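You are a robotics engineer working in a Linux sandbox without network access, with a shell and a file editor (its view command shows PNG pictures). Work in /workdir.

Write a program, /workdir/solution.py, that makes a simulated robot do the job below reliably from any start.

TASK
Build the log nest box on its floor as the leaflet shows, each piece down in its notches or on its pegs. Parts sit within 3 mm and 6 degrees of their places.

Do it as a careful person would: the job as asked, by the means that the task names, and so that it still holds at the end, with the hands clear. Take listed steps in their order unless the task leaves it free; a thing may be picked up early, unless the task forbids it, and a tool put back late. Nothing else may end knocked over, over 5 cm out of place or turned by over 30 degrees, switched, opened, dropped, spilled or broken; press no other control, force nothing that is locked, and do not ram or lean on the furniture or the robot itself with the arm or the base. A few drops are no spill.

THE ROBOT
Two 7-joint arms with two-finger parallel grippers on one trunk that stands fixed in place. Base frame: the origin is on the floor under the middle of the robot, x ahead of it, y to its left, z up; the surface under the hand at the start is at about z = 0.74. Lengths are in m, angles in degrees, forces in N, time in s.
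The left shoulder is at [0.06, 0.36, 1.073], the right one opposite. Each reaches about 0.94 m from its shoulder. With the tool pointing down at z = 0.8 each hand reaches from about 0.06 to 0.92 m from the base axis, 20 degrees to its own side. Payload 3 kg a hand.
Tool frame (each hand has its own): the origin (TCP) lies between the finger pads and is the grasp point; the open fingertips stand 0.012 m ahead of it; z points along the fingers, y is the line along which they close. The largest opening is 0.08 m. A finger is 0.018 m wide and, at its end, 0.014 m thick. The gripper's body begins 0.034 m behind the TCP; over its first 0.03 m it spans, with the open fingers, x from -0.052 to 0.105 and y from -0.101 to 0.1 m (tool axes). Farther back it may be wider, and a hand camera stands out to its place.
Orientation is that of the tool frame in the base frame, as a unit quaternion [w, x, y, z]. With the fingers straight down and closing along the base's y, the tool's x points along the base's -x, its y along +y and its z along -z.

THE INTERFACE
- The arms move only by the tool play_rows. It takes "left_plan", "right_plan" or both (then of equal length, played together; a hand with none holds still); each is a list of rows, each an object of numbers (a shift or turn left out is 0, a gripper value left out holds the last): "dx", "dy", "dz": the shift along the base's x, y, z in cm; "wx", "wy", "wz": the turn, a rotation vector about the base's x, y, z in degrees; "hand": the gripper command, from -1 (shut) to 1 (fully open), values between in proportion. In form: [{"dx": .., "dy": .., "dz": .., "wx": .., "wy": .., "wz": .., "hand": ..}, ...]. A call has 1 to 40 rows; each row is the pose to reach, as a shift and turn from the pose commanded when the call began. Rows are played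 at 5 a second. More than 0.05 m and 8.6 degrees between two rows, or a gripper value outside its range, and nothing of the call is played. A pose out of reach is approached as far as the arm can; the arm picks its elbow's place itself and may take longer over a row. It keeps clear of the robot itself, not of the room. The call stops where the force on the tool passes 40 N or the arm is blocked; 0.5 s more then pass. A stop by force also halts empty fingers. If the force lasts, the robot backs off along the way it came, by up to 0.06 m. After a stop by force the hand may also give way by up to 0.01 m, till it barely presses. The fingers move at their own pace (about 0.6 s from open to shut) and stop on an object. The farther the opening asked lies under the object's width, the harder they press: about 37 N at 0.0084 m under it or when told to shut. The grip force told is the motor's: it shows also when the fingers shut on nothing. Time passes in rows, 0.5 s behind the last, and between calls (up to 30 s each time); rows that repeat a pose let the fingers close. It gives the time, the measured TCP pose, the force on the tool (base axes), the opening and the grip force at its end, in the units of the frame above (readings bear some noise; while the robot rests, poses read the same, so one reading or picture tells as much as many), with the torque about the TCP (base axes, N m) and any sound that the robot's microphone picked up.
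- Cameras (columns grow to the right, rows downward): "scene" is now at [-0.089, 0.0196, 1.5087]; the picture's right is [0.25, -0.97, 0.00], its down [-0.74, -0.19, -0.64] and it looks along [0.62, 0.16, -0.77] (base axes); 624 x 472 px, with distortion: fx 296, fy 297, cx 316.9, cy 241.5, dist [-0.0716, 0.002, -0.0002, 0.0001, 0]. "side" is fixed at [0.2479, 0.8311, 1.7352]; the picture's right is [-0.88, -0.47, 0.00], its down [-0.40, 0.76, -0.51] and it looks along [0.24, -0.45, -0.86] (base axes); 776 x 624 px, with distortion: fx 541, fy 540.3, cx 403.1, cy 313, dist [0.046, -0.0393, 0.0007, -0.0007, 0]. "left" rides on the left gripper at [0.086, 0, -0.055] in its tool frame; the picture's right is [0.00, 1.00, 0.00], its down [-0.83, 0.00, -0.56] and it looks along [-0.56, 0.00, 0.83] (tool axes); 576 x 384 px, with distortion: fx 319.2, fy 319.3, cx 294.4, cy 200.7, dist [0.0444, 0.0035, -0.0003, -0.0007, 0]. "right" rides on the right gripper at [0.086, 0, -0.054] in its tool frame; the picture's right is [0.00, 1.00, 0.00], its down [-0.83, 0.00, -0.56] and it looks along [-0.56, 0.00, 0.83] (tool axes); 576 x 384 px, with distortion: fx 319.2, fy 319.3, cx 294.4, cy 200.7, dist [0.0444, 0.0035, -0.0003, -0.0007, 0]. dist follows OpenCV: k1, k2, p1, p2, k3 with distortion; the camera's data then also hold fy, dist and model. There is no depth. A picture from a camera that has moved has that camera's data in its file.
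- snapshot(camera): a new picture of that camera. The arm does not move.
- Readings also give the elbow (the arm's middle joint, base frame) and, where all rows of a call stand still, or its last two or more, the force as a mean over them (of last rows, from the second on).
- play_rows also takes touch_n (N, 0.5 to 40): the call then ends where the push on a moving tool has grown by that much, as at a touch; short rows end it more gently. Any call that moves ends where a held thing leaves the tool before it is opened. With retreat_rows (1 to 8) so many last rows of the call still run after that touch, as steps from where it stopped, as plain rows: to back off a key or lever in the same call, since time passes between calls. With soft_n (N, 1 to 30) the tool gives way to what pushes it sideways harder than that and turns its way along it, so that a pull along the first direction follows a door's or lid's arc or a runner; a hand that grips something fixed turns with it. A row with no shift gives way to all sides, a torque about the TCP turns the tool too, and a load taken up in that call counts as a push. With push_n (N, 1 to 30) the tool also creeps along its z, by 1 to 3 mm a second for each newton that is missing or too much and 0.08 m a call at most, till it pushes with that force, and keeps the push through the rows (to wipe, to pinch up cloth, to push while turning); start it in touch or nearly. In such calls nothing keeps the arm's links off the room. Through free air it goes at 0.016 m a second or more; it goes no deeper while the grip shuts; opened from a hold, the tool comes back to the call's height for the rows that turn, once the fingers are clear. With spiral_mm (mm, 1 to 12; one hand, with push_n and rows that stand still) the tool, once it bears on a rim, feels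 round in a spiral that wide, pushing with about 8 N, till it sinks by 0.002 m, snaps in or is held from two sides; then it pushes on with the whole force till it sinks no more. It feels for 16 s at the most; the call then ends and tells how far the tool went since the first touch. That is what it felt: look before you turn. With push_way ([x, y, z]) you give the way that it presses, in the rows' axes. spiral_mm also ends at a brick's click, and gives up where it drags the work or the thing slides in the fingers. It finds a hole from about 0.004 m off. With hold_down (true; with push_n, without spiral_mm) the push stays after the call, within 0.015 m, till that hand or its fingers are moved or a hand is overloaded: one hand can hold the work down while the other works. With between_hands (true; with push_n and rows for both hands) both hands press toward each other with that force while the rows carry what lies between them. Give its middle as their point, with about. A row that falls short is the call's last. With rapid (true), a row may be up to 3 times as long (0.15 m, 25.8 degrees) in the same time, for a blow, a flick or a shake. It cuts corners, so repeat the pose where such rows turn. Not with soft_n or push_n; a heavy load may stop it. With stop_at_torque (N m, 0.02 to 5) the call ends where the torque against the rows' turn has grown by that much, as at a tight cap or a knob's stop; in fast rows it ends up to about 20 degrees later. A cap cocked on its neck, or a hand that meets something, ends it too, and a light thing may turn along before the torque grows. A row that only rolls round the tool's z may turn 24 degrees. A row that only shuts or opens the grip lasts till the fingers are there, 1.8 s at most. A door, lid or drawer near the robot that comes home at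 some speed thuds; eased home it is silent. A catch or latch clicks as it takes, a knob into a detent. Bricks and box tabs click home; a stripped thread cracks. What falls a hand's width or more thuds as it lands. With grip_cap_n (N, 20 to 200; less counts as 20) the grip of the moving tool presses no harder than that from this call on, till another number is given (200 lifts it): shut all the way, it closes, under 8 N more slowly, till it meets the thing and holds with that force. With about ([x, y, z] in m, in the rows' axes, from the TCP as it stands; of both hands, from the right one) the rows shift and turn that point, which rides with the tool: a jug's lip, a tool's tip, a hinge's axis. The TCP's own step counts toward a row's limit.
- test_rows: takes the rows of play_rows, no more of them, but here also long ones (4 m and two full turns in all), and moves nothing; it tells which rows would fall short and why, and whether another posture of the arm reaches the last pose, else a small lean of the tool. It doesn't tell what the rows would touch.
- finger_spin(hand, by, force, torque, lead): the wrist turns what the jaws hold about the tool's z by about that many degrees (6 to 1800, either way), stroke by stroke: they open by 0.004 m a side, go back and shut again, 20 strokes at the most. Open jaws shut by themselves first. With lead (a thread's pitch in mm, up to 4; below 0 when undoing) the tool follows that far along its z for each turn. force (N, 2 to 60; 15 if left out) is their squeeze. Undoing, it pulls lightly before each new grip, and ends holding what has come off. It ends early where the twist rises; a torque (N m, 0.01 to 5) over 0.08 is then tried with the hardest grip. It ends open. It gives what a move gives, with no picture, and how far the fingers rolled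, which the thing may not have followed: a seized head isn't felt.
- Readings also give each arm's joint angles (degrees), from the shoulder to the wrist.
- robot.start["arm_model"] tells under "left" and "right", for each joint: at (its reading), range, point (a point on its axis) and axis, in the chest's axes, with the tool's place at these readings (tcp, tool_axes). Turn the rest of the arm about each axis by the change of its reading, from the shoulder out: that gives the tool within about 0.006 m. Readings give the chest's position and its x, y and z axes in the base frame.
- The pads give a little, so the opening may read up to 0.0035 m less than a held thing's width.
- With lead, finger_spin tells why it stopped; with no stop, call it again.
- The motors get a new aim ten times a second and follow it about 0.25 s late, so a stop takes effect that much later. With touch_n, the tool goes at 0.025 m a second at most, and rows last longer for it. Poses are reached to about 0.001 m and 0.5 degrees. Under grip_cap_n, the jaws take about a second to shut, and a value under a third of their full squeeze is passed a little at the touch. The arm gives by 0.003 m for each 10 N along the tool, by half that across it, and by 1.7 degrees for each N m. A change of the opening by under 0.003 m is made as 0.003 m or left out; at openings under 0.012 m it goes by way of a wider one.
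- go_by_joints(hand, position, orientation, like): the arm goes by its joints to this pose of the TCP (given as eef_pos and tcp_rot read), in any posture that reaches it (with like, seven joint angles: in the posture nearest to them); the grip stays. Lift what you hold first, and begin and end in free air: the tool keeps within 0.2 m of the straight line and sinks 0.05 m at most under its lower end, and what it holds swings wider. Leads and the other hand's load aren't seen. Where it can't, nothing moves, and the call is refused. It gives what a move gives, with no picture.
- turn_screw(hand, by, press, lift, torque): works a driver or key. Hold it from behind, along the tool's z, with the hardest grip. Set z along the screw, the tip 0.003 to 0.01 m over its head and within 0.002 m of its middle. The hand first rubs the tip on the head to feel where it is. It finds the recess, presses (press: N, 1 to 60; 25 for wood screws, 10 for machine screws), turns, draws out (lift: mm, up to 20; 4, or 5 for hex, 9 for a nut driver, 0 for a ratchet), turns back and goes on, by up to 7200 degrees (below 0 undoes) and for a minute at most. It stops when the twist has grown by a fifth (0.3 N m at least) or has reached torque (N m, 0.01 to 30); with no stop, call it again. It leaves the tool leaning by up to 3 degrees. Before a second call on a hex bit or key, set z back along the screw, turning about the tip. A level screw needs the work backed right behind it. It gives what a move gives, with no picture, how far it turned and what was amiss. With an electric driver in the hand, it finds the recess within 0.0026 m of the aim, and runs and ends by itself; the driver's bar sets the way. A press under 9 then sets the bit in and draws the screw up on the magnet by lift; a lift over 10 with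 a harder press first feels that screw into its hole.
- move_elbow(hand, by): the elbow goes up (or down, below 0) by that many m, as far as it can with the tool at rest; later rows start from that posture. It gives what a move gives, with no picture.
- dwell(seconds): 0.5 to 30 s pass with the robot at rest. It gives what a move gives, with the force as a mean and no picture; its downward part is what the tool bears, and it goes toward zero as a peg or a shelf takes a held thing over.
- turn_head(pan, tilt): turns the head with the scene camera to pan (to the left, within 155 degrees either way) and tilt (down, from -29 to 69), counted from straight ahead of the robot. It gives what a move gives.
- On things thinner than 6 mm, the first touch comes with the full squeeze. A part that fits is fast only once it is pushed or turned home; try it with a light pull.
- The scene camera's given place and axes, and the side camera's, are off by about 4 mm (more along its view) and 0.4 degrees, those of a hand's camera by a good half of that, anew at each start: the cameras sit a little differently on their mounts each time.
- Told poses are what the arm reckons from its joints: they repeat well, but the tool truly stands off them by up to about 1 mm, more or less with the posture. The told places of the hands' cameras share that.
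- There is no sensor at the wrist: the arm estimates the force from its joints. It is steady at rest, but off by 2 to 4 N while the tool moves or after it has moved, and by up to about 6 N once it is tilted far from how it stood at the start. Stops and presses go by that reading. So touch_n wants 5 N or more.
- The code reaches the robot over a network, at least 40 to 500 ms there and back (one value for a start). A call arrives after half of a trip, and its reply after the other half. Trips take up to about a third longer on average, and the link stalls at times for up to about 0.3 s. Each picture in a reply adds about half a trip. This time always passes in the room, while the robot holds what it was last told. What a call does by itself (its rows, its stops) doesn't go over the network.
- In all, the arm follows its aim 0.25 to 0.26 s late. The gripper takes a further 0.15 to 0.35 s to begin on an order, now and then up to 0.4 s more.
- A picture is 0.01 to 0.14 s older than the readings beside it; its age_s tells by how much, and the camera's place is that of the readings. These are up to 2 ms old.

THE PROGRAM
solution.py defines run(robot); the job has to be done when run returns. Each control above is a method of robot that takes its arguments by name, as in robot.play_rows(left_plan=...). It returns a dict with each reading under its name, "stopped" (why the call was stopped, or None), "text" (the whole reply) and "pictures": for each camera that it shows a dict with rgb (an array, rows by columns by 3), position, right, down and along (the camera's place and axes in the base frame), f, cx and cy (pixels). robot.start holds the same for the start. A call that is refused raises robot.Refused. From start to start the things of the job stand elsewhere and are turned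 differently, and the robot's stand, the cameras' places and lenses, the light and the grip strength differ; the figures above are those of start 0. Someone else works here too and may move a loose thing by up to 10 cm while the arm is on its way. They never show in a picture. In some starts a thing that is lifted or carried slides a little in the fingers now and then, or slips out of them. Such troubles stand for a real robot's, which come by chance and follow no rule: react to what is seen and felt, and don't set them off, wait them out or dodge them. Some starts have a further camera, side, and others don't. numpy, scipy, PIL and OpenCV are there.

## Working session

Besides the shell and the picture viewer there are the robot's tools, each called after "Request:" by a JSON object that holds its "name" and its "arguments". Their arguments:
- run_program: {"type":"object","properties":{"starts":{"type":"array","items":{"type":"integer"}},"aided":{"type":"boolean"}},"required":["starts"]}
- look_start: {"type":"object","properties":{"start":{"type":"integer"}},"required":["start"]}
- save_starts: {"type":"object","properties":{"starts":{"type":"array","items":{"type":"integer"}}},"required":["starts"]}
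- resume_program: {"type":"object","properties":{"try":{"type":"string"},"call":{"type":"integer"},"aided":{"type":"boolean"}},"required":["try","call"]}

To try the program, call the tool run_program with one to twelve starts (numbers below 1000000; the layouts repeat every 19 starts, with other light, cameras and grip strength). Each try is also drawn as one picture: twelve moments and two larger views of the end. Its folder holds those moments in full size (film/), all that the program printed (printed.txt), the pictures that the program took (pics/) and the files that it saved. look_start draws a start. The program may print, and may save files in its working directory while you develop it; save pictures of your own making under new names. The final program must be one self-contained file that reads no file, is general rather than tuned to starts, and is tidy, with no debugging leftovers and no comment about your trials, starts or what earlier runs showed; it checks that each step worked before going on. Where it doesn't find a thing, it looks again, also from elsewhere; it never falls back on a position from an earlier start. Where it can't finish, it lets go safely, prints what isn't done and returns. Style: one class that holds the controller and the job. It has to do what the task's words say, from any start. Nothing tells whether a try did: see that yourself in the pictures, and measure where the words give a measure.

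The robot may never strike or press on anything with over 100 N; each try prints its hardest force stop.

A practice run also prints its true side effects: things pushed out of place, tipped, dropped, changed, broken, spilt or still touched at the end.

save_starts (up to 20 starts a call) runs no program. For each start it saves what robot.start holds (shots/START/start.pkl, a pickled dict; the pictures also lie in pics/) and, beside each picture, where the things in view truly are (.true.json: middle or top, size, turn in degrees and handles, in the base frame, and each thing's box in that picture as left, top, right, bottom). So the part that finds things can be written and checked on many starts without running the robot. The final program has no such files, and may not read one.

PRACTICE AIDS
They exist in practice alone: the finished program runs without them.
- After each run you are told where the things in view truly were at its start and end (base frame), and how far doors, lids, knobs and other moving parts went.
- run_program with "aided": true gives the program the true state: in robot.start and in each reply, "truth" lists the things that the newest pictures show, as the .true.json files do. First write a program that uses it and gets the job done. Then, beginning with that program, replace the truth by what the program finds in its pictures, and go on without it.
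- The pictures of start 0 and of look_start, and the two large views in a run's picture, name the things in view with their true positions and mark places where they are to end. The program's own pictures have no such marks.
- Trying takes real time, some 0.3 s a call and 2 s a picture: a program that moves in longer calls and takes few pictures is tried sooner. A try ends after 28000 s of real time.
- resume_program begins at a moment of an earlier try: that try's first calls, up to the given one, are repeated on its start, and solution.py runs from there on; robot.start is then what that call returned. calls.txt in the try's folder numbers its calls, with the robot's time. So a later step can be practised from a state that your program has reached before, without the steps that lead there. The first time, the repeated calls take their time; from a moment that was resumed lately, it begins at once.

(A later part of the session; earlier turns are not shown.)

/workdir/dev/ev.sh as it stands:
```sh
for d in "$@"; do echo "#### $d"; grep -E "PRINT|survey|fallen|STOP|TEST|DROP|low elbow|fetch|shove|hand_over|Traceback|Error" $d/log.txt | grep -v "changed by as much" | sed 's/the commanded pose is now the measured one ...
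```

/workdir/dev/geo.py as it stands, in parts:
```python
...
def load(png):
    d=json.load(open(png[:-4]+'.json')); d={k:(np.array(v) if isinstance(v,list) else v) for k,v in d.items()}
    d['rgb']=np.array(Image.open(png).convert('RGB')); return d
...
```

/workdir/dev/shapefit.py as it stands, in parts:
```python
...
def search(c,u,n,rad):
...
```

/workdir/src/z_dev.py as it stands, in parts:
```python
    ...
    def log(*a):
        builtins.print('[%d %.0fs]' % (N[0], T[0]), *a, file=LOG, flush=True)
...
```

```bash
cd /workdir; awk '/== step 4 /{f=1} f{print}' runs/047_start127/log.txt | cut -c1-330 | head -70; sh dev/ev.sh runs/047_start125 runs/047_start117 | cut -c1-200
```

```text
[87 238s] == step 4 build_in left short log [ 0.607 -0.051] -> [0.622 0.252] cost 7.0 open 38 grip [-3.   0.   4.5  0.   0.   0. ] 4s
[89 248s]    fit short log [ 0.5  0.3  0.5  0.  -0.  -0.1] like 0.89 agr 0.90 amt 274 rolled 0.65
[90 253s] STOP left stopped in row 17 (left hand): the force on the tool changed by as much as was asked; the commanded pose now lies on the row's line, as far along as the tool got [0.6083, -0.0497, 0.7706] [0.0, 0.4, -0.3] 0.0381 {}
[90 253s] PRINT Piece 4: the left hand met something.
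[108 291s] UNWIND left [-20.5, -20.9, -19.6, 135.6, -5.8, 80.3, 5.6]
[122 313s] survey from 92 house 3 {'gable': 2, 'long log': 6, 'chimney': 1, 'short log': 5, 'ridge': 1, 'roof': 2} [0.82 0.84 0.86 0.86] 21s
[124 341s] == step 4 build_in left short log [ 0.6  -0.08] -> [0.621 0.253] cost 7.5 open 38 grip [-3.   0.   4.5  0.   0.   0. ] 3s
[126 348s]    fit short log [ 0.1  0.1  0.4  0.  -0.  -0.2] like 0.89 agr 0.90 amt 274 rolled 0.68
[131 363s] STOP left stopped in row 5 (left hand): the held thing left the tool; the commanded pose is now the measured one [0.6259, 0.0224, 0.849] [0.5, -0.3, -0.6] 0.0 {}
[131 363s] PRINT Piece 4: the short log left the fingers.
[170 470s] survey from 131 house 3 {'short log': 5, 'gable': 2, 'long log': 6, 'ridge': 1, 'roof': 2, 'chimney': 1} [0.84 0.85 0.88 0.89] 22s
[170 470s]    fallen short log [604.9  -8.8 751.   72.5  64.   64. ] lying 0.94
[172 479s] UNWIND right [-20.7, -21.2, -19.6, 135.9, -5.8, 80.0, 5.7]
[173 479s] == step 4 hand_over right short log [ 0.605 -0.009] -> [0.46 0.  ] cost 3.5 open 38 grip [ -3.    4.5   0.  -90.    0.    0. ] 1s
[175 485s]    fit short log [ 0.4  0.4 -0.1 -0.   0.   0. ] like 0.97 agr 0.97 amt 207 rolled 0.63
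[181 501s]    search short log [ 2.4 -2.6  0.1  0.  -0.2 -0.6] agr 0.57
[189 535s] UNWIND right [-20.4, -21.1, -19.8, 135.9, -5.8, 80.1, 5.6]
[194 548s] PRINT Piece 4: the left hand did not get where it should.
[195 548s] TEST left hand would fall short: row 3, 4, 5, 6 (row 3: joint 1 at its end (1 is at the shoulder); short by 0.018 m and 6.0 degrees; another posture of the arm reaches the last pose)
[196 548s] TEST left hand would fall short: row 3, 4, 5, 6 (row 3: joint 1 at its end (1 is at the shoulder); short by 0.02 m and 7.0 degrees; another posture of the arm reaches the last pose)
[197 548s] TEST left hand would fall short: row 3, 4, 5, 6 (row 3: joint 1 at its end (1 is at the shoulder); short by 0.016 m and 7.0 degrees; another posture of the arm reaches the last pose)
[198 548s] TEST left hand would fall short: row 3, 4, 5, 6 (row 3: joint 1 at its end (1 is at the shoulder); short by 0.019 m and 7.0 degrees; another posture of the arm reaches the last pose)
[199 548s] TEST left hand would fall short: row 3, 4, 5, 6 (row 3: joint 1 at its end (1 is at the shoulder); short by 0.016 m and 7.0 degrees; another posture of the arm reaches the last pose)
[200 548s] TEST left hand would fall short: row 3, 4, 5, 6 (row 3: joint 1 at its end (1 is at the shoulder); short by 0.019 m and 7.0 degrees; another posture of the arm reaches the last pose)
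[200 548s] PRINT Piece 4: there is no place to put the short log.
[201 548s] TEST left hand would fall short: row 3, 4, 5, 6 (row 3: joint 1 at its end (1 is at the shoulder); short by 0.018 m and 6.0 degrees; another posture of the arm reaches the last pose)
[202 548s] TEST left hand would fall short: row 3, 4, 5, 6 (row 3: joint 1 at its end (1 is at the shoulder); short by 0.02 m and 7.0 degrees; another posture of the arm reaches the last pose)
[203 548s] TEST left hand would fall short: row 3, 4, 5, 6 (row 3: joint 1 at its end (1 is at the shoulder); short by 0.016 m and 7.0 degrees; another posture of the arm reaches the last pose)
[204 548s] TEST left hand would fall short: row 3, 4, 5, 6 (row 3: joint 1 at its end (1 is at the shoulder); short by 0.019 m and 7.0 degrees; another posture of the arm reaches the last pose)
[205 548s] TEST left hand would fall short: row 3, 4, 5, 6 (row 3: joint 1 at its end (1 is at the shoulder); short by 0.016 m and 7.0 degrees; another posture of the arm reaches the last pose)
[206 548s] TEST left hand would fall short: row 3, 4, 5, 6 (row 3: joint 1 at its end (1 is at the shoulder); short by 0.019 m and 7.0 degrees; another posture of the arm reaches the last pose)
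[206 548s] PRINT Piece 4: there is no place to put the short log.
[207 548s] TEST left hand would fall short: row 3, 4, 5, 6 (row 3: joint 1 at its end (1 is at the shoulder); short by 0.018 m and 6.0 degrees; another posture of the arm reaches the last pose)
[208 548s] TEST left hand would fall short: row 3, 4, 5, 6 (row 3: joint 1 at its end (1 is at the shoulder); short by 0.02 m and 7.0 degrees; another posture of the arm reaches the last pose)
[209 548s] TEST left hand would fall short: row 3, 4, 5, 6 (row 3: joint 1 at its end (1 is at the shoulder); short by 0.016 m and 7.0 degrees; another posture of the arm reaches the last pose)
[210 548s] TEST left hand would fall short: row 3, 4, 5, 6 (row 3: joint 1 at its end (1 is at the shoulder); short by 0.019 m and 7.0 degrees; another posture of the arm reaches the last pose)
[211 548s] TEST left hand would fall short: row 3, 4, 5, 6 (row 3: joint 1 at its end (1 is at the shoulder); short by 0.016 m and 7.0 degrees; another posture of the arm reaches the last pose)
[212 548s] TEST left hand would fall short: row 3, 4, 5, 6 (row 3: joint 1 at its end (1 is at the shoulder); short by 0.019 m and 7.0 degrees; another posture of the arm reaches the last pose)
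[212 548s] PRINT Piece 4: there is no place to put the short log.
[213 548s] TEST left hand would fall short: row 3, 4, 5, 6 (row 3: joint 1 at its end (1 is at the shoulder); short by 0.018 m and 6.0 degrees; another posture of the arm reaches the last pose)
[214 548s] TEST left hand would fall short: row 3, 4, 5, 6 (row 3: joint 1 at its end (1 is at the shoulder); short by 0.02 m and 7.0 degrees; another posture of the arm reaches the last pose)
[215 548s] TEST left hand would fall short: row 3, 4, 5, 6 (row 3: joint 1 at its end (1 is at the shoulder); short by 0.016 m and 7.0 degrees; another posture of the arm reaches the last pose)
[216 548s] TEST left hand would fall short: row 3, 4, 5, 6 (row 3: joint 1 at its end (1 is at the shoulder); short by 0.019 m and 7.0 degrees; another posture of the arm reaches the last pose)
[217 548s] TEST left hand would fall short: row 3, 4, 5, 6 (row 3: joint 1 at its end (1 is at the shoulder); short by 0.016 m and 7.0 degrees; another posture of the arm reaches the last pose)
[218 548s] TEST left hand would fall short: row 3, 4, 5, 6 (row 3: joint 1 at its end (1 is at the shoulder); short by 0.019 m and 7.0 degrees; another posture of the arm reaches the last pose)
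[218 548s] PRINT Piece 4: there is no place to put the short log.
[219 548s] TEST left hand would fall short: row 3, 4, 5, 6 (row 3: joint 1 at its end (1 is at the shoulder); short by 0.018 m and 6.0 degrees; another posture of the arm reaches the last pose)
[220 548s] TEST left hand would fall short: row 3, 4, 5, 6 (row 3: joint 1 at its end (1 is at the shoulder); short by 0.02 m and 7.0 degrees; another posture of the arm reaches the last pose)
[221 548s] TEST left hand would fall short: row 3, 4, 5, 6 (row 3: joint 1 at its end (1 is at the shoulder); short by 0.016 m and 7.0 degrees; another posture of the arm reaches the last pose)
[222 548s] TEST left hand would fall short: row 3, 4, 5, 6 (row 3: joint 1 at its end (1 is at the shoulder); short by 0.019 m and 7.0 degrees; another posture of the arm reaches the last pose)
[223 548s] TEST left hand would fall short: row 3, 4, 5, 6 (row 3: joint 1 at its end (1 is at the shoulder); short by 0.016 m and 7.0 degrees; another posture of the arm reaches the last pose)
[224 548s] TEST left hand would fall short: row 3, 4, 5, 6 (row 3: joint 1 at its end (1 is at the shoulder); short by 0.019 m and 7.0 degrees; another posture of the arm reaches the last pose)
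[224 548s] PRINT Piece 4: there is no place to put the short log.
[225 548s] TEST left hand would fall short: row 3, 4, 5, 6 (row 3: joint 1 at its end (1 is at the shoulder); short by 0.018 m and 6.0 degrees; another posture of the arm reaches the last pose)
[226 548s] TEST left hand would fall short: row 3, 4, 5, 6 (row 3: joint 1 at its end (1 is at the shoulder); short by 0.02 m and 7.0 degrees; another posture of the arm reaches the last pose)
[227 548s] TEST left hand would fall short: row 3, 4, 5, 6 (row 3: joint 1 at its end (1 is at the shoulder); short by 0.016 m and 7.0 degrees; another posture of the arm reaches the last pose)
[228 548s] TEST left hand would fall short: row 3, 4, 5, 6 (row 3: joint 1 at its end (1 is at the shoulder); short by 0.019 m and 7.0 degrees; another posture of the arm reaches the last pose)
[229 548s] TEST left hand would fall short: row 3, 4, 5, 6 (row 3: joint 1 at its end (1 is at the shoulder); short by 0.016 m and 7.0 degrees; another posture of the arm reaches the last pose)
[230 548s] TEST left hand would fall short: row 3, 4, 5, 6 (row 3: joint 1 at its end (1 is at the shoulder); short by 0.019 m and 7.0 degrees; another posture of the arm reaches the last pose)
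[230 548s] PRINT While clearing the hands: there is no place to put the short log.
[231 572s] low elbow left [0.3831, 0.3519, 1.0239] [-163.8, -98.6, 91.2, 81.2, 81.5, 128.0, -17.9]
[231 572s]    lower short 27.60 dF [-0.5 -0.3 -0.2] w 0.0214 err [-0.7  2.2 27.6 -0.3  0.  -0.3]
[232 574s] low elbow left [0.3831, 0.3519, 1.0239] [-163.8, -98.7, 91.2, 81.2, 81.5, 128.0, -17.9]
[233 575s] low elbow left [0.3831, 0.3531, 1.0249] [-163.9, -98.4, 91.1, 81.0, 81.4, 128.1, -17.8]
[235 583s] UNWIND left [-20.6, -20.9, -19.7, 135.7, -5.7, 80.1, 5.8]
[235 583s] PRINT Not built in: short log, long log, long log, short log, short log, long log, long log, short log, short log, long log, long log, gable, gable, ridge, roof, roof, chimney.
#### runs/047_start125
[39 91s] survey house 0 [0.83 0.84 0.84 0.85] 21s
[159 377s] PRINT Piece 8: the left fingers did not close on their part.
[190 424s] survey house 7 [0.79 0.83 0.86 0.87] 22s
[190 424s] fallen short log [383.7 -76.4 752.4 -41.4 -34.4 74.6] askew 0.79
[192 452s] == step 8 fetch left short log [ 0.384 -0.076] -> [ 0.408 -0.076] cost 21.3 open 32 grip [ -3. 10.7 3.9 -70. 0. 0. ] 3s
[207 489s] == step 8 hand_over right short log [ 0.409 -0.075] -> [0.46 0. ] cost 1.5 open 38 grip [-3. -4.5 0. 90. 0. 0. ] 1s
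[296 697s] STOP right stopped in row 6 (right hand): the held thing left the tool; [0.7903, -0.1144, 0.8097] [-0.2, 1.3, 2.0] 0.0 {}
[296 697s] PRINT Piece 11: the short log left the fingers.
[328 745s] survey house 10 [0.83 0.84 0.86 0.88] 18s
[407 950s] STOP right stopped in row 1 (right hand): the force on the tool passed its limit at 40 N ; [0.377, -0.2181, 0.7913] [-2.5, 0.9, 0.4] 0.0217 {}
[508 1180s] PRINT The nest box is built.
#### runs/047_start117
[39 97s] survey house 0 [0.84 0.86 0.86 0.88] 21s
[46 120s] STOP left stopped in row 8 (left hand): the held thing left the tool; [0.4119, 0.3416, 0.8457] [-0.1, 0.9, -1.1] 0.0 {}
[46 120s] PRINT Piece 1: the long log left the fingers.
[77 169s] survey house 0 [0.83 0.86 0.87 0.87] 21s
[158 384s] == step 6 fetch left roof [0.776 0.197] -> [0.816 0.548] cost 5.2 open 30 grip [ 0. 0. 19.5 0. 0. 0. ] 1s
[304 748s] STOP left stopped in row 7 (left hand): the held thing left the tool; [0.5187, 0.4864, 0.8437] [0.0, 1.8, -0.3] 0.0 {}
[304 748s] PRINT Piece 13: the long log left the fingers.
[335 798s] survey house 12 [0.81 0.88 0.88 0.9 ] 19s
[351 853s] PRINT Piece 13: the long log does not sit in its place.
[381 902s] survey house 13 [0.84 0.89 0.9 0.9 ] 21s
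[508 1227s] PRINT The nest box is built.
```

```bash
cd /workdir; cat > dev/t52.py <<'E'
import pickle,sys,numpy as np
F,S,TR,TO=pickle.load(open(sys.argv[1]+'/fits.pkl','rb'))
a,b=int(sys.argv[2]),int(sys.argv[3])
for n,(h,p,q,w,f,j) in TO.items():
    if a<=n<=b: print(n,h,p,q,w,j)
E
python dev/t52.py runs/047_start127 168 235; sed -n 180,196p runs/047_start127/calls.txt; python - <<'E'
import pickle
s=pickle.load(open('/workdir/shots/0/start.pkl','rb'))
for h in ('left','right'): print(h, s['arm_model'][h])
E
sed -n 1,200p dev/t4.py | head -80; awk '/== step 16 /{f=1} f{print} /== step 17/{exit}' runs/047_start125/log.txt | cut -c1-250;  awk '/\[335 /{f=1} f{print} /== step 14/{exit}' runs/047_start117/log.txt | cut -c1-250
```

```text
169 right [0.6773, -0.0738, 0.9134] [0.044, 0.791, -0.608, 0.055] 0.08 [-5.6, 41.5, 40.2, 91.8, -38.2, 62.4, -57.0]
171 right [0.3424, -0.615, 1.0799] [-0.131, 0.355, 0.924, 0.05] 0.08 [-55.4, -20.0, 12.3, 135.6, 3.5, 80.1, -3.6]
172 right [0.3419, -0.6139, 1.0798] [-0.128, 0.354, 0.925, 0.051] 0.08 [-20.7, -21.2, -19.6, 135.9, -5.8, 80.0, 5.7]
174 right [0.605, -0.0117, 0.8456] [0.0, -0.659, 0.752, -0.001] 0.0378 [18.7, 35.1, 15.0, 104.8, -13.2, 41.7, -41.6]
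176 right [0.6047, -0.0116, 0.7559] [0.0, -0.662, 0.75, -0.002] 0.0378 [20.6, 45.6, 12.3, 102.2, -16.2, 33.9, -40.1]
177 right [0.6046, -0.0117, 0.7558] [0.0, -0.662, 0.75, -0.002] 0.0248 [20.6, 45.5, 12.3, 102.2, -16.2, 34.0, -40.1]
178 right [0.6046, -0.0117, 0.7558] [0.0, -0.662, 0.75, -0.002] 0.0211 [20.6, 45.5, 12.4, 102.2, -16.2, 33.9, -40.1]
179 right [0.6045, -0.0121, 0.8461] [0.0, -0.662, 0.75, -0.001] 0.0211 [18.3, 35.0, 15.3, 105.0, -13.4, 41.7, -41.8]
180 right [0.4613, -0.0042, 1.0623] [-0.421, 0.866, -0.266, 0.042] 0.0211 [-17.8, -20.6, 56.8, 141.8, 94.6, 33.8, -179.8]
182 left [0.3879, 0.0987, 1.1292] [0.374, 0.901, -0.087, 0.202] 0.0459 [78.2, -56.9, -52.4, 163.7, -38.8, 17.5, -132.5]
183 left [0.4152, 0.0351, 1.0714] [0.378, 0.899, -0.086, 0.202] 0.0459 [94.5, -34.9, -65.3, 158.8, -37.4, -3.5, -130.8]
184 left [0.4148, 0.0347, 1.072] [0.378, 0.899, -0.086, 0.202] 0.0254 [94.5, -34.9, -65.2, 158.7, -37.4, -3.5, -130.7]
185 left [0.4145, 0.0345, 1.0724] [0.38, 0.898, -0.089, 0.203] 0.0217 [94.7, -35.1, -65.4, 158.8, -37.5, -3.6, -131.1]
186 right [0.4608, -0.0045, 1.0626] [-0.422, 0.865, -0.268, 0.044] 0.0422 [-17.5, -20.8, 56.6, 142.0, 95.2, 33.6, -180.1]
187 right [0.4338, -0.0671, 1.1202] [-0.422, 0.865, -0.267, 0.045] 0.0422 [-12.1, -38.8, 41.2, 150.0, 86.1, 49.3, -171.1]
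188 right [0.3431, -0.6146, 1.0798] [-0.128, 0.353, 0.926, 0.051] 0.08 [-115.3, -46.6, 60.4, 133.5, 31.9, 91.2, -32.5]
189 right [0.3421, -0.6139, 1.0801] [-0.128, 0.353, 0.925, 0.052] 0.08 [-20.4, -21.1, -19.8, 135.9, -5.8, 80.1, 5.6]
191 left [0.5784, 0.3606, 0.9464] [-0.214, 0.371, 0.858, 0.285] 0.0214 [-94.7, -67.4, 96.5, 121.0, 29.3, 65.4, -62.4]
192 left [0.5331, 0.6323, 0.86] [-0.35, -0.414, 0.831, -0.122] 0.0214 [-163.8, -91.6, 89.5, 81.6, 73.8, 130.7, -19.2]
193 left [0.5336, 0.6319, 0.8596] [-0.349, -0.414, 0.832, -0.121] 0.0214 [-163.6, -91.6, 89.5, 81.8, 73.8, 130.4, -19.2]
194 left [0.5325, 0.633, 0.8585] [-0.349, -0.417, 0.83, -0.122] 0.0214 [-163.7, -91.6, 89.6, 82.1, 74.0, 130.4, -18.9]
231 left [0.5319, 0.6314, 0.7901] [-0.349, -0.414, 0.832, -0.123] 0.0214 [-163.8, -98.6, 91.2, 81.2, 81.5, 128.0, -17.9]
232 left [0.5319, 0.6311, 0.7898] [-0.349, -0.414, 0.832, -0.123] 0.0384 [-163.8, -98.7, 91.2, 81.2, 81.5, 128.0, -17.9]
233 left [0.5326, 0.6314, 0.792] [-0.349, -0.414, 0.832, -0.123] 0.0384 [-163.9, -98.4, 91.1, 81.0, 81.4, 128.1, -17.8]
234 left [0.3425, 0.6144, 1.0802] [-0.129, -0.353, 0.925, -0.047] 0.0797 [-134.7, -78.3, 62.6, 130.1, 49.9, 112.2, -52.8]
235 left [0.3423, 0.6148, 1.0799] [-0.129, -0.357, 0.924, -0.052] 0.0797 [-20.6, -20.9, -19.7, 135.7, -5.7, 80.1, 5.8]
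180 501.2 s play_rows
181 501.9 s snapshot
182 510.5 s play_rows
183 515.3 s play_rows
184 517.3 s play_rows
185 519.3 s play_rows
186 521.4 s play_rows
187 523.9 s play_rows
188 531.2 s play_rows
189 535.1 s go_by_joints
190 535.6 s test_rows
191 541.0 s play_rows
192 545.0 s play_rows
193 546.3 s play_rows
194 547.5 s play_rows
195 548.2 s test_rows
196 548.7 s test_rows
left {'at': [13.75, -12.14, 6.15, 136.37, 1.59, 55.81, 18.83], 'range': [[-164.0, 164.0], [-99.0, 99.0], [-164.0, 164.0], [6.0, 174.0], [-164.0, 164.0], [-33.0, 179.0], [-209.0, 119.0]], 'point': [[0.06, 0.36, 0.0], [0.06, 0.36, 0.0], [-0.0045, 0.3758, 0.3089], [0.0713, 0.3481, 0.3262], [0.4147, 0.2283, 0.178], [0.4147, 0.2283, 0.178], [0.4978, 0.1999, 0.0708]], 'axis': [[0.0, 0.0, -1.0], [0.2376, 0.9714, 0.0], [0.2042, -0.05, -0.9777], [0.338, 0.9409, 0.0225], [-0.7817, 0.2674, 0.5634], [0.3234, 0.9463, -0.0003], [0.0018, -0.0003, 1.0]], 'slides': [False, False, False, False, False, False, False], 'tcp': [0.4976, 0.1999, -0.0292], 'tool_axes': [[-1.0, 0.0007, 0.0018], [0.0007, 1.0, 0.0003], [-0.0018, 0.0003, -1.0]]}
right {'at': [5.45, 1.45, 0.28, 128.06, -0.06, 50.38, 5.77], 'range': [[-164.0, 164.0], [-99.0, 99.0], [-164.0, 164.0], [6.0, 174.0], [-164.0, 164.0], [-33.0, 179.0], [-209.0, 119.0]], 'point': [[0.06, -0.36, 0.0], [0.06, -0.36, 0.0], [0.068, -0.3592, 0.3159], [0.15, -0.351, 0.3138], [0.497, -0.3162, 0.1332], [0.497, -0.3162, 0.1332], [0.5848, -0.3074, 0.0263]], 'axis': [[0.0, 0.0, 1.0], [-0.095, 0.9955, 0.0], [0.0252, 0.0024, 0.9997], [-0.0998, 0.995, 0.0001], [0.7677, 0.0771, -0.6362], [-0.1005, 0.9949, -0.0007], [0.0021, -0.0005, -1.0]], 'slides': [False, False, False, False, False, False, False], 'tcp': [0.585, -0.3074, -0.0737], 'tool_axes': [[-1.0, 0.0001, -0.0021], [0.0001, 1.0, -0.0005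], [0.0021, -0.0005, -1.0]]}
# offline: identification on saved overviews, then the planner with a fake robot
from kit import *
class Fake:
    Refused=KeyError
    def __init__(s,st): s.start=pickle.load(open(f'shots/{st}/start.pkl','rb'))
    def test_rows(s,**k): return {}
def fakepark(job):
    def park(h):
        T=job.lookout(h,*LOOKOUTS[0]); job.readings[h+'_eef_pos']=T[:3,3]; job.readings[h+'_tcp_rot']=np.roll(Rotation.from_matrix(T[:3,:3]).as_quat(),1)
    job.park=park; park('left'); park('right')
def surveyed(s):
    f=f'/tmp/sw{s}.pkl'; job=NestBoxBuilder(Fake(s))
    if not os.path.exists(f):
        d=[d for d in (f'runs/{r}_start{s}' for r in('007','010','011','009','014','015')) if len(glob.glob(d+'/pics/*.png'))>16][0]
        views=[loadview(f) for f in sorted(glob.glob(d+'/pics/*.png')) if '000_' not in f][:14]
        for v in views: v.colours=colours(v)
        job.overview=lambda:views; job.close_views=lambda *a:[]; t=time.time()
        job.survey()
        pickle.dump(([(p.kind,p.pose) for p in job.scene()],job.ground),open(f,'wb'))
        print('likeness',np.sort([p.likeness for p in job.loose])[:4].round(2),'%.0fs'%(time.time()-t))
    P,job.ground=pickle.load(open(f,'rb')); P=[make_part(*p) for p in P]; job.house,job.loose,job.fixtures=P[:1],P[1:-1],P[-1:]
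    fakepark(job)
    return job
def simulate(job,limit=40,stop=None):
    out=[]
    while len(job.house)<=len(STEPS) and len(out)<limit:
        try: plan=job.plan_next()
        except RuntimeError as e: out.append('FAIL %s'%e); break
        p=plan.part; e=Rotation.from_matrix((plan.grip@DOWN)[:3,:3]).as_euler('XYZ',degrees=True); a=plan.act.__name__
        out.append('%s%s %s c%.1f o%d%s'%('' if a=='build_in' else a.upper()+'(%.2f,%.2f) '%tuple(plan.goal[:2,3]),plan.hand[0],p.kind[:5],plan.cost,plan.opening,' r%dp%d'%(round(e[0]),round(e[1])) if abs(e).max()>1 else ''))
        if a=='build_in':
            job.loose=without(job.loose,p); job.house=job.house_at(job.house[0].pose,len(job.house))
            if stop and stop(job): break
        elif a=='shove': p.pose=plan.goal
        elif a=='hand_over':
            o=other_than(plan.hand); SECOND_GRIP=second_grip(p); out[-1]+=' x%d'%(plan.grip[0,3]*1e3); T=plan.goal@SECOND_GRIP; job.readings[o+'_eef_pos']=T[:3,3]; job.readings[o+'_tcp_rot']=np.roll(Rotation.from_matrix(T[:3,:3]).as_quat(),1)
            job.loose=without(job.loose,p); job.held=changed(plan,hand=o,grip=SECOND_GRIP,seat=SECOND_GRIP,width=22)
            def set_down(q): p.pose=q.goal; job.loose.append(p); job.held=None; out.append('put %.2f %.2f c%.1f'%(*q.goal[:2,3],q.cost)); job.park(o)
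            job.set_down=set_down
            try: job.put_away()
            except RuntimeError as e: out.append('FAIL %s'%e); break
            del job.set_down
        else: p.pose=plan.goal
    return out
if __name__=='__main__':
  for s in map(int,sys.argv[1:]):
    job=surveyed(s); print('==',s,dict(Counter(p.kind for p in job.loose))); t0=time.time()
    print('; '.join(simulate(job)),'| t %.0f'%(time.time()-t0),flush=True)
def restored(d,n,layout=0):
    F,S,TR,TO=pickle.load(open(d+'/fits.pkl','rb')); st=[s for k,s in S if k<=n][-1]
    job=NestBoxBuilder(Fake(layout)); job.mounts=st['mounts']
    job.house,job.loose,job.fixtures=([make_part(*p) for p in st[k]] for k in('house','loose','fixtures'))
    job.ground=np.unpackbits(st['ground'])[:GRID[...,0].size].reshape(GRID.shape[:2]).astype(np.float32); fakepark(job)
    return job
[419 975s] == step 16 build_in left gable [ 0.529 -0.137] -> [0.422 0.212] cost 6.1 open 38 grip [ 0.  0. 51.  0.  0.  0.] 0s
[421 982s]    fit gable [ 0.7  0.  -0.1 -0.   0.  -0.1] like 0.93 agr 0.87 amt 205 
[427 997s]    search gable [ 0.7 -0.  -1.2 -0.2  0.5  0.2] agr 0.86
[427 997s]    fit floor [ 0.3  0.6  0.7  0.1 -0.   0. ] like 0.80 agr 0.77 amt 802 
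[429 1001s]    search gable [ 1.5 -0.  -0.9 -0.2 -0.1  0.1] agr 0.88
[429 1001s]    fit floor [ 0.4 -0.2  0.3  0.  -0.1 -0. ] like 0.68 agr 0.72 amt 811 
[430 1005s]    lower short 0.33 dF [0.  1.  0.1] w 0.0217 err [ 0.2  0.3  0.3  0.2 -0.   0.2]
[430 1005s]    seat True 0.33 None []
[433 1009s]    fit floor [-0.1  0.1  0.4  0.  -0.1  0. ] like 0.81 agr 0.81 amt 959 
[433 1009s]    fit gable [ 0.1 -0.2 -0.6 -0.  -0.3 -0. ] like 0.88 agr 0.86 amt 205 
[437 1020s] PLUMB 16 aim base [-0.12  0.32] yaw -0.14 stray [-0.19 -0.46]
[439 1025s] == step 17 build_in right ridge [ 0.59  -0.006] -> [0.424 0.146] cost 6.7 open 38 grip [-18.    0.    4.5   0.    0.    0. ] 1s
[335 798s] survey from 306 house 12 {'chimney': 1, 'gable': 2, 'long log': 2, 'ridge': 1, 'roof': 2} [0.81 0.88 0.88 0.9 ] 19s
[337 822s] == step 13 build_in left long log [0.474 0.512] -> [0.592 0.31 ] cost 9.3 open 29 grip [-18.    0.    4.5   0.    0.    0. ] 1s
[339 825s]    fit long log [-0.2  0.6 -0.2  0.   0.   0. ] like 0.90 agr 0.91 amt 283 rolled 0.69
[345 840s]    search long log [-0.2  0.7  0.  -0.1 -0.  -0.4] agr 0.74
[345 840s]    fit floor [ 0.1 -0.1  0.5 -0.  -0.   0. ] like 0.40 agr 0.68 amt 938 
[347 844s]    search long log [ 0.2  0.4  0.2 -0.1  0.2 -0.4] agr 0.79
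[347 844s]    fit floor [ 0.1 -0.1  0.2 -0.1 -0.   0. ] like 0.10 agr 0.60 amt 750 
[348 849s] STOP left stopped in row 13 (left hand): the force on the tool changed by as much as was asked; the commanded pose now lies on the row's line, as far along as the tool got [0.5731, 0.312, 0.845] [-0.1, 1.1, 2.0] 0.0211 {}
[348 849s]    lower short 2.84 dF [-0.1 -1.1  1.6] w 0.0211 err [ 0.9  1.1  3.1 -0.2 -0.9  0.4]
[351 853s]    fit floor [-0.1  0.   0.3  0.  -0.  -0.1] like 0.58 agr 0.76 amt 1012 
[351 853s]    fit long log [-2.1 -0.4  6.9  0.4  1.6  1.2] like 0.76 agr 0.78 amt 286 rolled 0.61
[351 853s] PRINT Piece 13: the long log does not sit in its place.
[367 881s] UNWIND left [-20.4, -20.8, -19.8, 135.6, -5.8, 80.4, 5.8]
[381 902s] survey from 351 house 13 {'gable': 2, 'roof': 2, 'chimney': 1, 'ridge': 1, 'long log': 1} [0.84 0.89 0.9  0.9 ] 21s
[383 928s] == step 14 build_in left long log [0.52  0.476] -> [0.584 0.214] cost 6.6 open 38 grip [-18.    0.    4.5   0.    0.    0. ] 1s
```

```bash
cd /workdir; cp -r src src_old8; cat > solution.py <<'E'
import numpy as np
def run(robot):
    r=robot.start
    h='left' if r['left_width']<0.03 else 'right'
    p0=np.array(r[h+'_eef_pos'])
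    def show(t,r): print(t,((np.array(r[h+'_eef_pos'])-p0)*1e3).round(1),r[h+'_force'],r[h+'_tcp_rot'],r['stopped'])
    show('start',r)
    robot.snapshot(camera=h)
    for n in (8,12,16,20):
        r=robot.play_rows(**{h+'_plan':[{}]*10},push_n=n,push_way=[0,0,-1]); show(n,r)
    robot.snapshot(camera=h)
    r=robot.play_rows(**{h+'_plan':[{'hand':-0.05}]*3}); show('open',r)
    r=robot.play_rows(**{h+'_plan':[{'dz':z} for z in (.3,.9,1.8,3.2,5.2,7.4,9,9)]})
    robot.snapshot(camera=h)
E
awk '/== step 10 /{f=1} f{print} /PRINT Piece/{if(f)exit}' runs/045_start99/log.txt | tail -12 | cut -c1-200; grep -n "2.91" runs/045_start99/log.txt | cut -c1-200
```

```text
[279 635s] PLUMB 12 aim base [-0.43  0.38] yaw -0.03 stray [-0.12 -0.34]
[280 635s] == step 13 build_in left long log [0.544 0.43 ] -> [0.437 0.132] cost 7.1 open 38 grip [-18.    0.    4.5   0.    0.    0. ] 1s
[282 640s]    fit long log [ 0.5  0.4 -0.2 -0.   0.   0.1] like 0.85 agr 0.87 amt 285 rolled 0.67
[288 654s]    search long log [ 0.2  0.5 -0.  -0.1 -0.1 -0.5] agr 0.70
[288 654s]    fit floor [-0.2 -0.6  0.1  0.  -0.   0.1] like 0.63 agr 0.67 amt 895 
[290 658s]    search long log [ 0.1  0.6  0.  -0.1  0.  -0.6] agr 0.72
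[290 658s]    fit floor [ 0.2  0.2  0.   0.  -0.  -0. ] like 0.50 agr 0.62 amt 715 
[291 662s] STOP left stopped in row 13 (left hand): the force on the tool changed by as much as was asked; the commanded pose now lies on the row's line, as far along as the tool got [0.4193, 0.1289, 
[291 662s]    lower short 2.91 dF [0.1 0.3 0.6] w 0.0213 err [ 0.1 -0.2  3.1  0.3 -0.6  0.5]
[294 666s]    fit floor [-0.5 -0.4  0.3  0.   0.   0.1] like 0.64 agr 0.71 amt 993 
[294 666s]    fit long log [-3.2 -0.8  7.7  0.   1.9  1.2] like 0.74 agr 0.78 amt 276 rolled 0.59
[294 666s] PRINT Piece 13: the long log does not sit in its place.
128:[291 662s]    lower short 2.91 dF [0.1 0.3 0.6] w 0.0213 err [ 0.1 -0.2  3.1  0.3 -0.6  0.5]
```

Request:
{"name": "resume_program", "arguments": {"try": "046_start106", "call": 203}}

```text
start 106: the program ran to its end; ended at 486 s after 9 calls; force stops 0; side effects: none; picture: runs/048_start106/film.png
truly, at the start (base frame, m): nest box floor middle [0.423, 0.147, 0.755], turned 92.0 degrees; long notched log middle [0.321, 0.393, 0.751], turned -92.0 degrees; long notched log middle [0.379, 0.401, 0.751], turned -84.0 degrees; short notched log middle [0.343, -0.06, 0.751], turned -90.0 degrees; short notched log middle [0.398, -0.077, 0.751], turned -90.0 degrees; long notched log middle [0.436, 0.423, 0.751], turned -84.0 degrees; long notched log middle [0.488, 0.396, 0.751], turned -93.0 degrees; short notched log middle [0.464, -0.074, 0.751], turned -89.0 degrees; short notched log middle [0.297, -0.032, 0.751], turned -92.0 degrees; long notched log middle [0.541, 0.401, 0.751], turned -92.0 degrees; long notched log middle [0.593, 0.414, 0.751], turned -89.0 degrees; short notched log middle [0.79, -0.111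, 0.751], turned 84.0 degrees; short notched log middle [0.452, -0.369, 0.751], turned 55.0 degrees; long notched log middle [0.647, 0.402, 0.751], turned -99.0 degrees; long notched log middle [0.752, 0.491, 0.751], turned 90.0 degrees; holed gable middle [0.528, -0.137, 0.771], turned -180.0 degrees
truly, at the end (base frame, m): nest box floor middle [0.423, 0.147, 0.755], turned 92.0 degrees; long notched log middle [0.376, 0.146, 0.816], turned -88.0 degrees; long notched log middle [0.379, 0.401, 0.751], turned -84.0 degrees; short notched log middle [0.425, 0.082, 0.805], turned -178.0 degrees; short notched log middle [0.425, 0.082, 0.782], turned 2.0 degrees; long notched log middle [0.471, 0.149, 0.771], turned -88.0 degrees; long notched log middle [0.375, 0.146, 0.771], turned 92.0 degrees; short notched log middle [0.421, 0.214, 0.782], turned 2.0 degrees; short notched log middle [0.422, 0.214, 0.805], turned 2.0 degrees; long notched log middle [0.471, 0.149, 0.794], turned 92.0 degrees; long notched log middle [0.376, 0.146, 0.794], turned -88.0 degrees; short notched log middle [0.79, -0.111, 0.751], turned 84.0 degrees; short notched log middle [0.452, -0.369, 0.751], turned 55.0 degrees; long notched log middle [0.471, 0.15, 0.816], turned 91.0 degrees; long notched log middle [0.752, 0.491, 0.751], turned 90.0 degrees; holed gable middle [0.528, -0.137, 0.771], turned -180.0 degrees
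start [0. 0. 0.] [-0.6, -1.0, 5.1] [-0.01, 0.72, -0.693, -0.011] None
8 [ 0.3 -0.2 -1. ] [0.6, -0.1, 6.1] [-0.011, 0.72, -0.694, -0.01] None
12 [ 0.4  0.1 -1.2] [0.3, -1.2, 10.3] [-0.01, 0.72, -0.694, -0.009] None
16 [ 0.6  0.6 -1.5] [-1.0, -3.4, 17.4] [-0.011, 0.72, -0.693, -0.009] None
20 [ 0.8  0.7 -1.5] [-1.1, -4.1, 19.5] [-0.011, 0.72, -0.693, -0.009] None
open [ 0.9  0.3 -0.9] [0.2, -0.1, -0.9] [-0.011, 0.72, -0.693, -0.009] None
```

Request:
{"name": "resume_program", "arguments": {"try": "047_start117", "call": 348}}

```text
start 117: the program ran to its end; ended at 867 s after 9 calls; force stops 0; side effects: none; picture: runs/049_start117/film.png
truly, at the start (base frame, m): nest box floor middle [0.585, 0.262, 0.755], turned 175.0 degrees; long notched log middle [0.414, 0.359, 0.751], turned 81.0 degrees; long notched log middle [0.473, 0.512, 0.751], turned -91.0 degrees; short notched log middle [0.421, 0.118, 0.751], turned -89.0 degrees; short notched log middle [0.479, 0.024, 0.751], turned -89.0 degrees; long notched log middle [0.517, 0.468, 0.751], turned -88.0 degrees; long notched log middle [0.584, 0.49, 0.751], turned -95.0 degrees; short notched log middle [0.531, 0.043, 0.751], turned -95.0 degrees; short notched log middle [0.585, 0.072, 0.751], turned -89.0 degrees; long notched log middle [0.64, 0.47, 0.751], turned -89.0 degrees; long notched log middle [0.685, 0.485, 0.751], turned -90.0 degrees; short notched log middle [0.663, 0.039, 0.751], turned -71.0 degrees; short notched log middle [0.798, -0.004, 0.751], turned -96.0 degrees; long notched log middle [0.759, 0.425, 0.751], turned -106.0 degrees; long notched log middle [0.62, 0.637, 0.751], turned 163.0 degrees; holed gable middle [0.451, -0.18, 0.771], turned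 -158.0 degrees
truly, at the end (base frame, m): nest box floor middle [0.586, 0.262, 0.755], turned 175.0 degrees; long notched log middle [0.59, 0.309, 0.771], turned 175.0 degrees; long notched log middle [0.591, 0.309, 0.841], turned 176.0 degrees; short notched log middle [0.652, 0.256, 0.782], turned -95.0 degrees; short notched log middle [0.653, 0.255, 0.827], turned -95.0 degrees; long notched log middle [0.518, 0.476, 0.751], turned -88.0 degrees; long notched log middle [0.582, 0.214, 0.771], turned 175.0 degrees; short notched log middle [0.521, 0.267, 0.804], turned -95.0 degrees; short notched log middle [0.653, 0.256, 0.804], turned -95.0 degrees; long notched log middle [0.591, 0.309, 0.816], turned -5.0 degrees; long notched log middle [0.583, 0.213, 0.816], turned 175.0 degrees; short notched log middle [0.521, 0.267, 0.782], turned -95.0 degrees; short notched log middle [0.522, 0.267, 0.827], turned -95.0 degrees; long notched log middle [0.59, 0.309, 0.793], turned 175.0 degrees; long notched log middle [0.583, 0.214, 0.793], turned 175.0 degrees; holed gable middle [0.451, -0.18, 0.771], turned -158.0 degrees
start [0. 0. 0.] [-0.1, 1.1, 2.0] [0.009, 0.033, 0.999, -0.001] stopped in row 13 (left hand): the force on the tool changed by as much as was asked; the commanded pose now lies on the row's line, as far along as the tool got
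8 [ 0.5  0.  -0.2] [-0.8, 1.3, 7.8] [0.008, 0.034, 0.999, 0.0] None
12 [ 0.7 -0.3 -0.1] [-0.6, 1.9, 12.0] [0.008, 0.033, 0.999, 0.0] None
16 [ 1.  -0.4 -0.2] [-1.6, 0.4, 16.7] [0.009, 0.034, 0.999, 0.0] None
20 [ 1.2 -0.6 -0.3] [-2.8, 2.0, 19.3] [0.009, 0.034, 0.999, 0.001] None
open [ 1.1 -0.7  0.2] [-0.3, 2.0, -0.1] [0.009, 0.034, 0.999, 0.001] None
```

```bash
cd /workdir; cat > solution.py <<'E'
import numpy as np
def run(robot):
    r=robot.start
    h='left' if r['left_width']<0.03 else 'right'
    p0=np.array(r[h+'_eef_pos'])
    def show(t,r): print(t,((np.array(r[h+'_eef_pos'])-p0)*1e3).round(1),r[h+'_force'],r[h+'_tcp_rot'],r['stopped'])
    show('start',r)
    for k in range(2):
        r=robot.play_rows(**{h+'_plan':[{'wz':w} for w in (0,0,0,1,1.5,1.5,0,-1.5,-1.5,-1,0,0,0)]},push_n=8,push_way=[0,0,-1]); show(k,r)
    r=robot.play_rows(**{h+'_plan':[{'hand':-0.05}]*3}); show('open',r)
    r=robot.play_rows(**{h+'_plan':[{'dz':z} for z in (.3,.9,1.8,3.2,5.2,7.4,9,9)]})
    robot.snapshot(camera=h)
E
```

```text
(no output)
```

Request:
{"name": "resume_program", "arguments": {"try": "047_start117", "call": 348}}

```text
start 117: the program ran to its end; ended at 861 s after 5 calls; force stops 0; side effects: none; picture: runs/050_start117/film.png
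truly, at the start (base frame, m): nest box floor middle [0.585, 0.262, 0.755], turned 175.0 degrees; long notched log middle [0.414, 0.359, 0.751], turned 81.0 degrees; long notched log middle [0.473, 0.512, 0.751], turned -91.0 degrees; short notched log middle [0.421, 0.118, 0.751], turned -89.0 degrees; short notched log middle [0.479, 0.024, 0.751], turned -89.0 degrees; long notched log middle [0.517, 0.468, 0.751], turned -88.0 degrees; long notched log middle [0.584, 0.49, 0.751], turned -95.0 degrees; short notched log middle [0.531, 0.043, 0.751], turned -95.0 degrees; short notched log middle [0.585, 0.072, 0.751], turned -89.0 degrees; long notched log middle [0.64, 0.47, 0.751], turned -89.0 degrees; long notched log middle [0.685, 0.485, 0.751], turned -90.0 degrees; short notched log middle [0.663, 0.039, 0.751], turned -71.0 degrees; short notched log middle [0.798, -0.004, 0.751], turned -96.0 degrees; long notched log middle [0.759, 0.425, 0.751], turned -106.0 degrees; long notched log middle [0.62, 0.637, 0.751], turned 163.0 degrees; holed gable middle [0.451, -0.18, 0.771], turned -158.0 degrees
truly, at the end (base frame, m): nest box floor middle [0.586, 0.262, 0.755], turned 175.0 degrees; long notched log middle [0.59, 0.309, 0.771], turned 175.0 degrees; long notched log middle [0.591, 0.31, 0.838], turned 176.0 degrees; short notched log middle [0.652, 0.257, 0.782], turned -95.0 degrees; short notched log middle [0.653, 0.257, 0.827], turned -95.0 degrees; long notched log middle [0.518, 0.476, 0.751], turned -88.0 degrees; long notched log middle [0.582, 0.214, 0.771], turned 175.0 degrees; short notched log middle [0.521, 0.267, 0.804], turned -95.0 degrees; short notched log middle [0.652, 0.257, 0.804], turned -94.0 degrees; long notched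 log middle [0.59, 0.31, 0.816], turned -4.0 degrees; long notched log middle [0.583, 0.214, 0.816], turned 175.0 degrees; short notched log middle [0.52, 0.267, 0.782], turned -95.0 degrees; short notched log middle [0.521, 0.267, 0.827], turned -95.0 degrees; long notched log middle [0.59, 0.31, 0.793], turned 176.0 degrees; long notched log middle [0.582, 0.214, 0.793], turned 176.0 degrees; holed gable middle [0.451, -0.18, 0.771], turned -158.0 degrees
start [0. 0. 0.] [-0.1, 1.1, 2.0] [0.009, 0.033, 0.999, -0.001] stopped in row 13 (left hand): the force on the tool changed by as much as was asked; the commanded pose now lies on the row's line, as far along as the tool got
0 [ 0.8 -0.5 -2.4] [-0.9, 0.7, 6.3] [0.005, 0.038, 0.999, 0.001] None
1 [ 0.5 -0.5 -2.6] [-0.3, 1.4, 6.7] [0.007, 0.037, 0.999, -0.002] None
open [ 0.5 -0.7 -2.4] [-0.9, 0.7, -1.1] [0.007, 0.035, 0.999, -0.002] None
```

```bash
cd /workdir; python - <<'E'
import glob,re
for f in sorted(glob.glob('runs/04[3567]_*/log.txt')):
    L=open(f).read().splitlines(); kind=None
    for i,l in enumerate(L):
        if m:=re.search(r'== step \d+ (\w+) \w+ ([a-z ]+) \[',l): kind=m[2] if m[1]=='build_in' else None
        elif kind=='gable' and (m:=re.search(r'lower short (\S+)',l)) and float(m[1])>1.05:
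            nxt=[x for x in L[i+1:i+6] if 'seat' in x or 'fit gable' in x]
            print(f[5:-8],m[1],'|',' | '.join(x.split(']',1)[1].strip()[:70] for x in nxt))
E
cat dev/ed.py
```

```text
043_start86 2.28 | fit gable [ 1.2  1.2  2.1 -0.3 -0.5 -0.2] like 0.43 agr 0.41 amt 226
043_start86 1.52 | fit gable [ 1.   0.1 -1.4 -0.  -0.3 -0.2] like 0.89 agr 0.82 amt 209
043_start87 3.21 | 
043_start87 2.87 | fit gable [ 1.3 -0.1 -1.1  0.1 -0.1  0.3] like 0.88 agr 0.82 amt 203 | fit gable [0.  0.1 0.1 0.  0.  0.1] like 0.93 agr 0.86 amt 223
043_start90 2.91 | fit gable [ 1.4 -0.1 -0.5 -0.1 -0.2  0.2] like 0.89 agr 0.86 amt 221 | fit gable [-0.1  0.3  0.  -0.  -0.  -0.3] like 0.93 agr 0.88 amt 223
045_start103 4.77 | seat False 4.77 stopped in row 12 (left hand): the force on the tool c | seat True -0.45 None []
046_start114 3.48 | seat True 2.18 None [] | fit gable [ 1.6 -0.3 -1.  -0.2  0.  -0.8] like 0.88 agr 0.80 amt 225 | fit gable [ 0.4  0.3 -0.   0.  -0.  -0.2] like 0.92 agr 0.88 amt 206
def sub(p,*pairs):
    s=open(p).read()
    for a,b in pairs:
        assert s.count(a)==1,(p,a,s.count(a)); s=s.replace(a,b)
    open(p,'w').write(s)
def between(p,a,b):
    s=open(p).read(); i=s.index(a); return s[i:s.index(b,i+1)]
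def suba(*pairs):
    import glob
    for a,b in pairs:
        fs=[f for f in sorted(glob.glob('/workdir/src/[a-y]_*.py')) if a in open(f).read()]
        assert len(fs)==1,(a,fs); sub(fs[0],(a,b))
```

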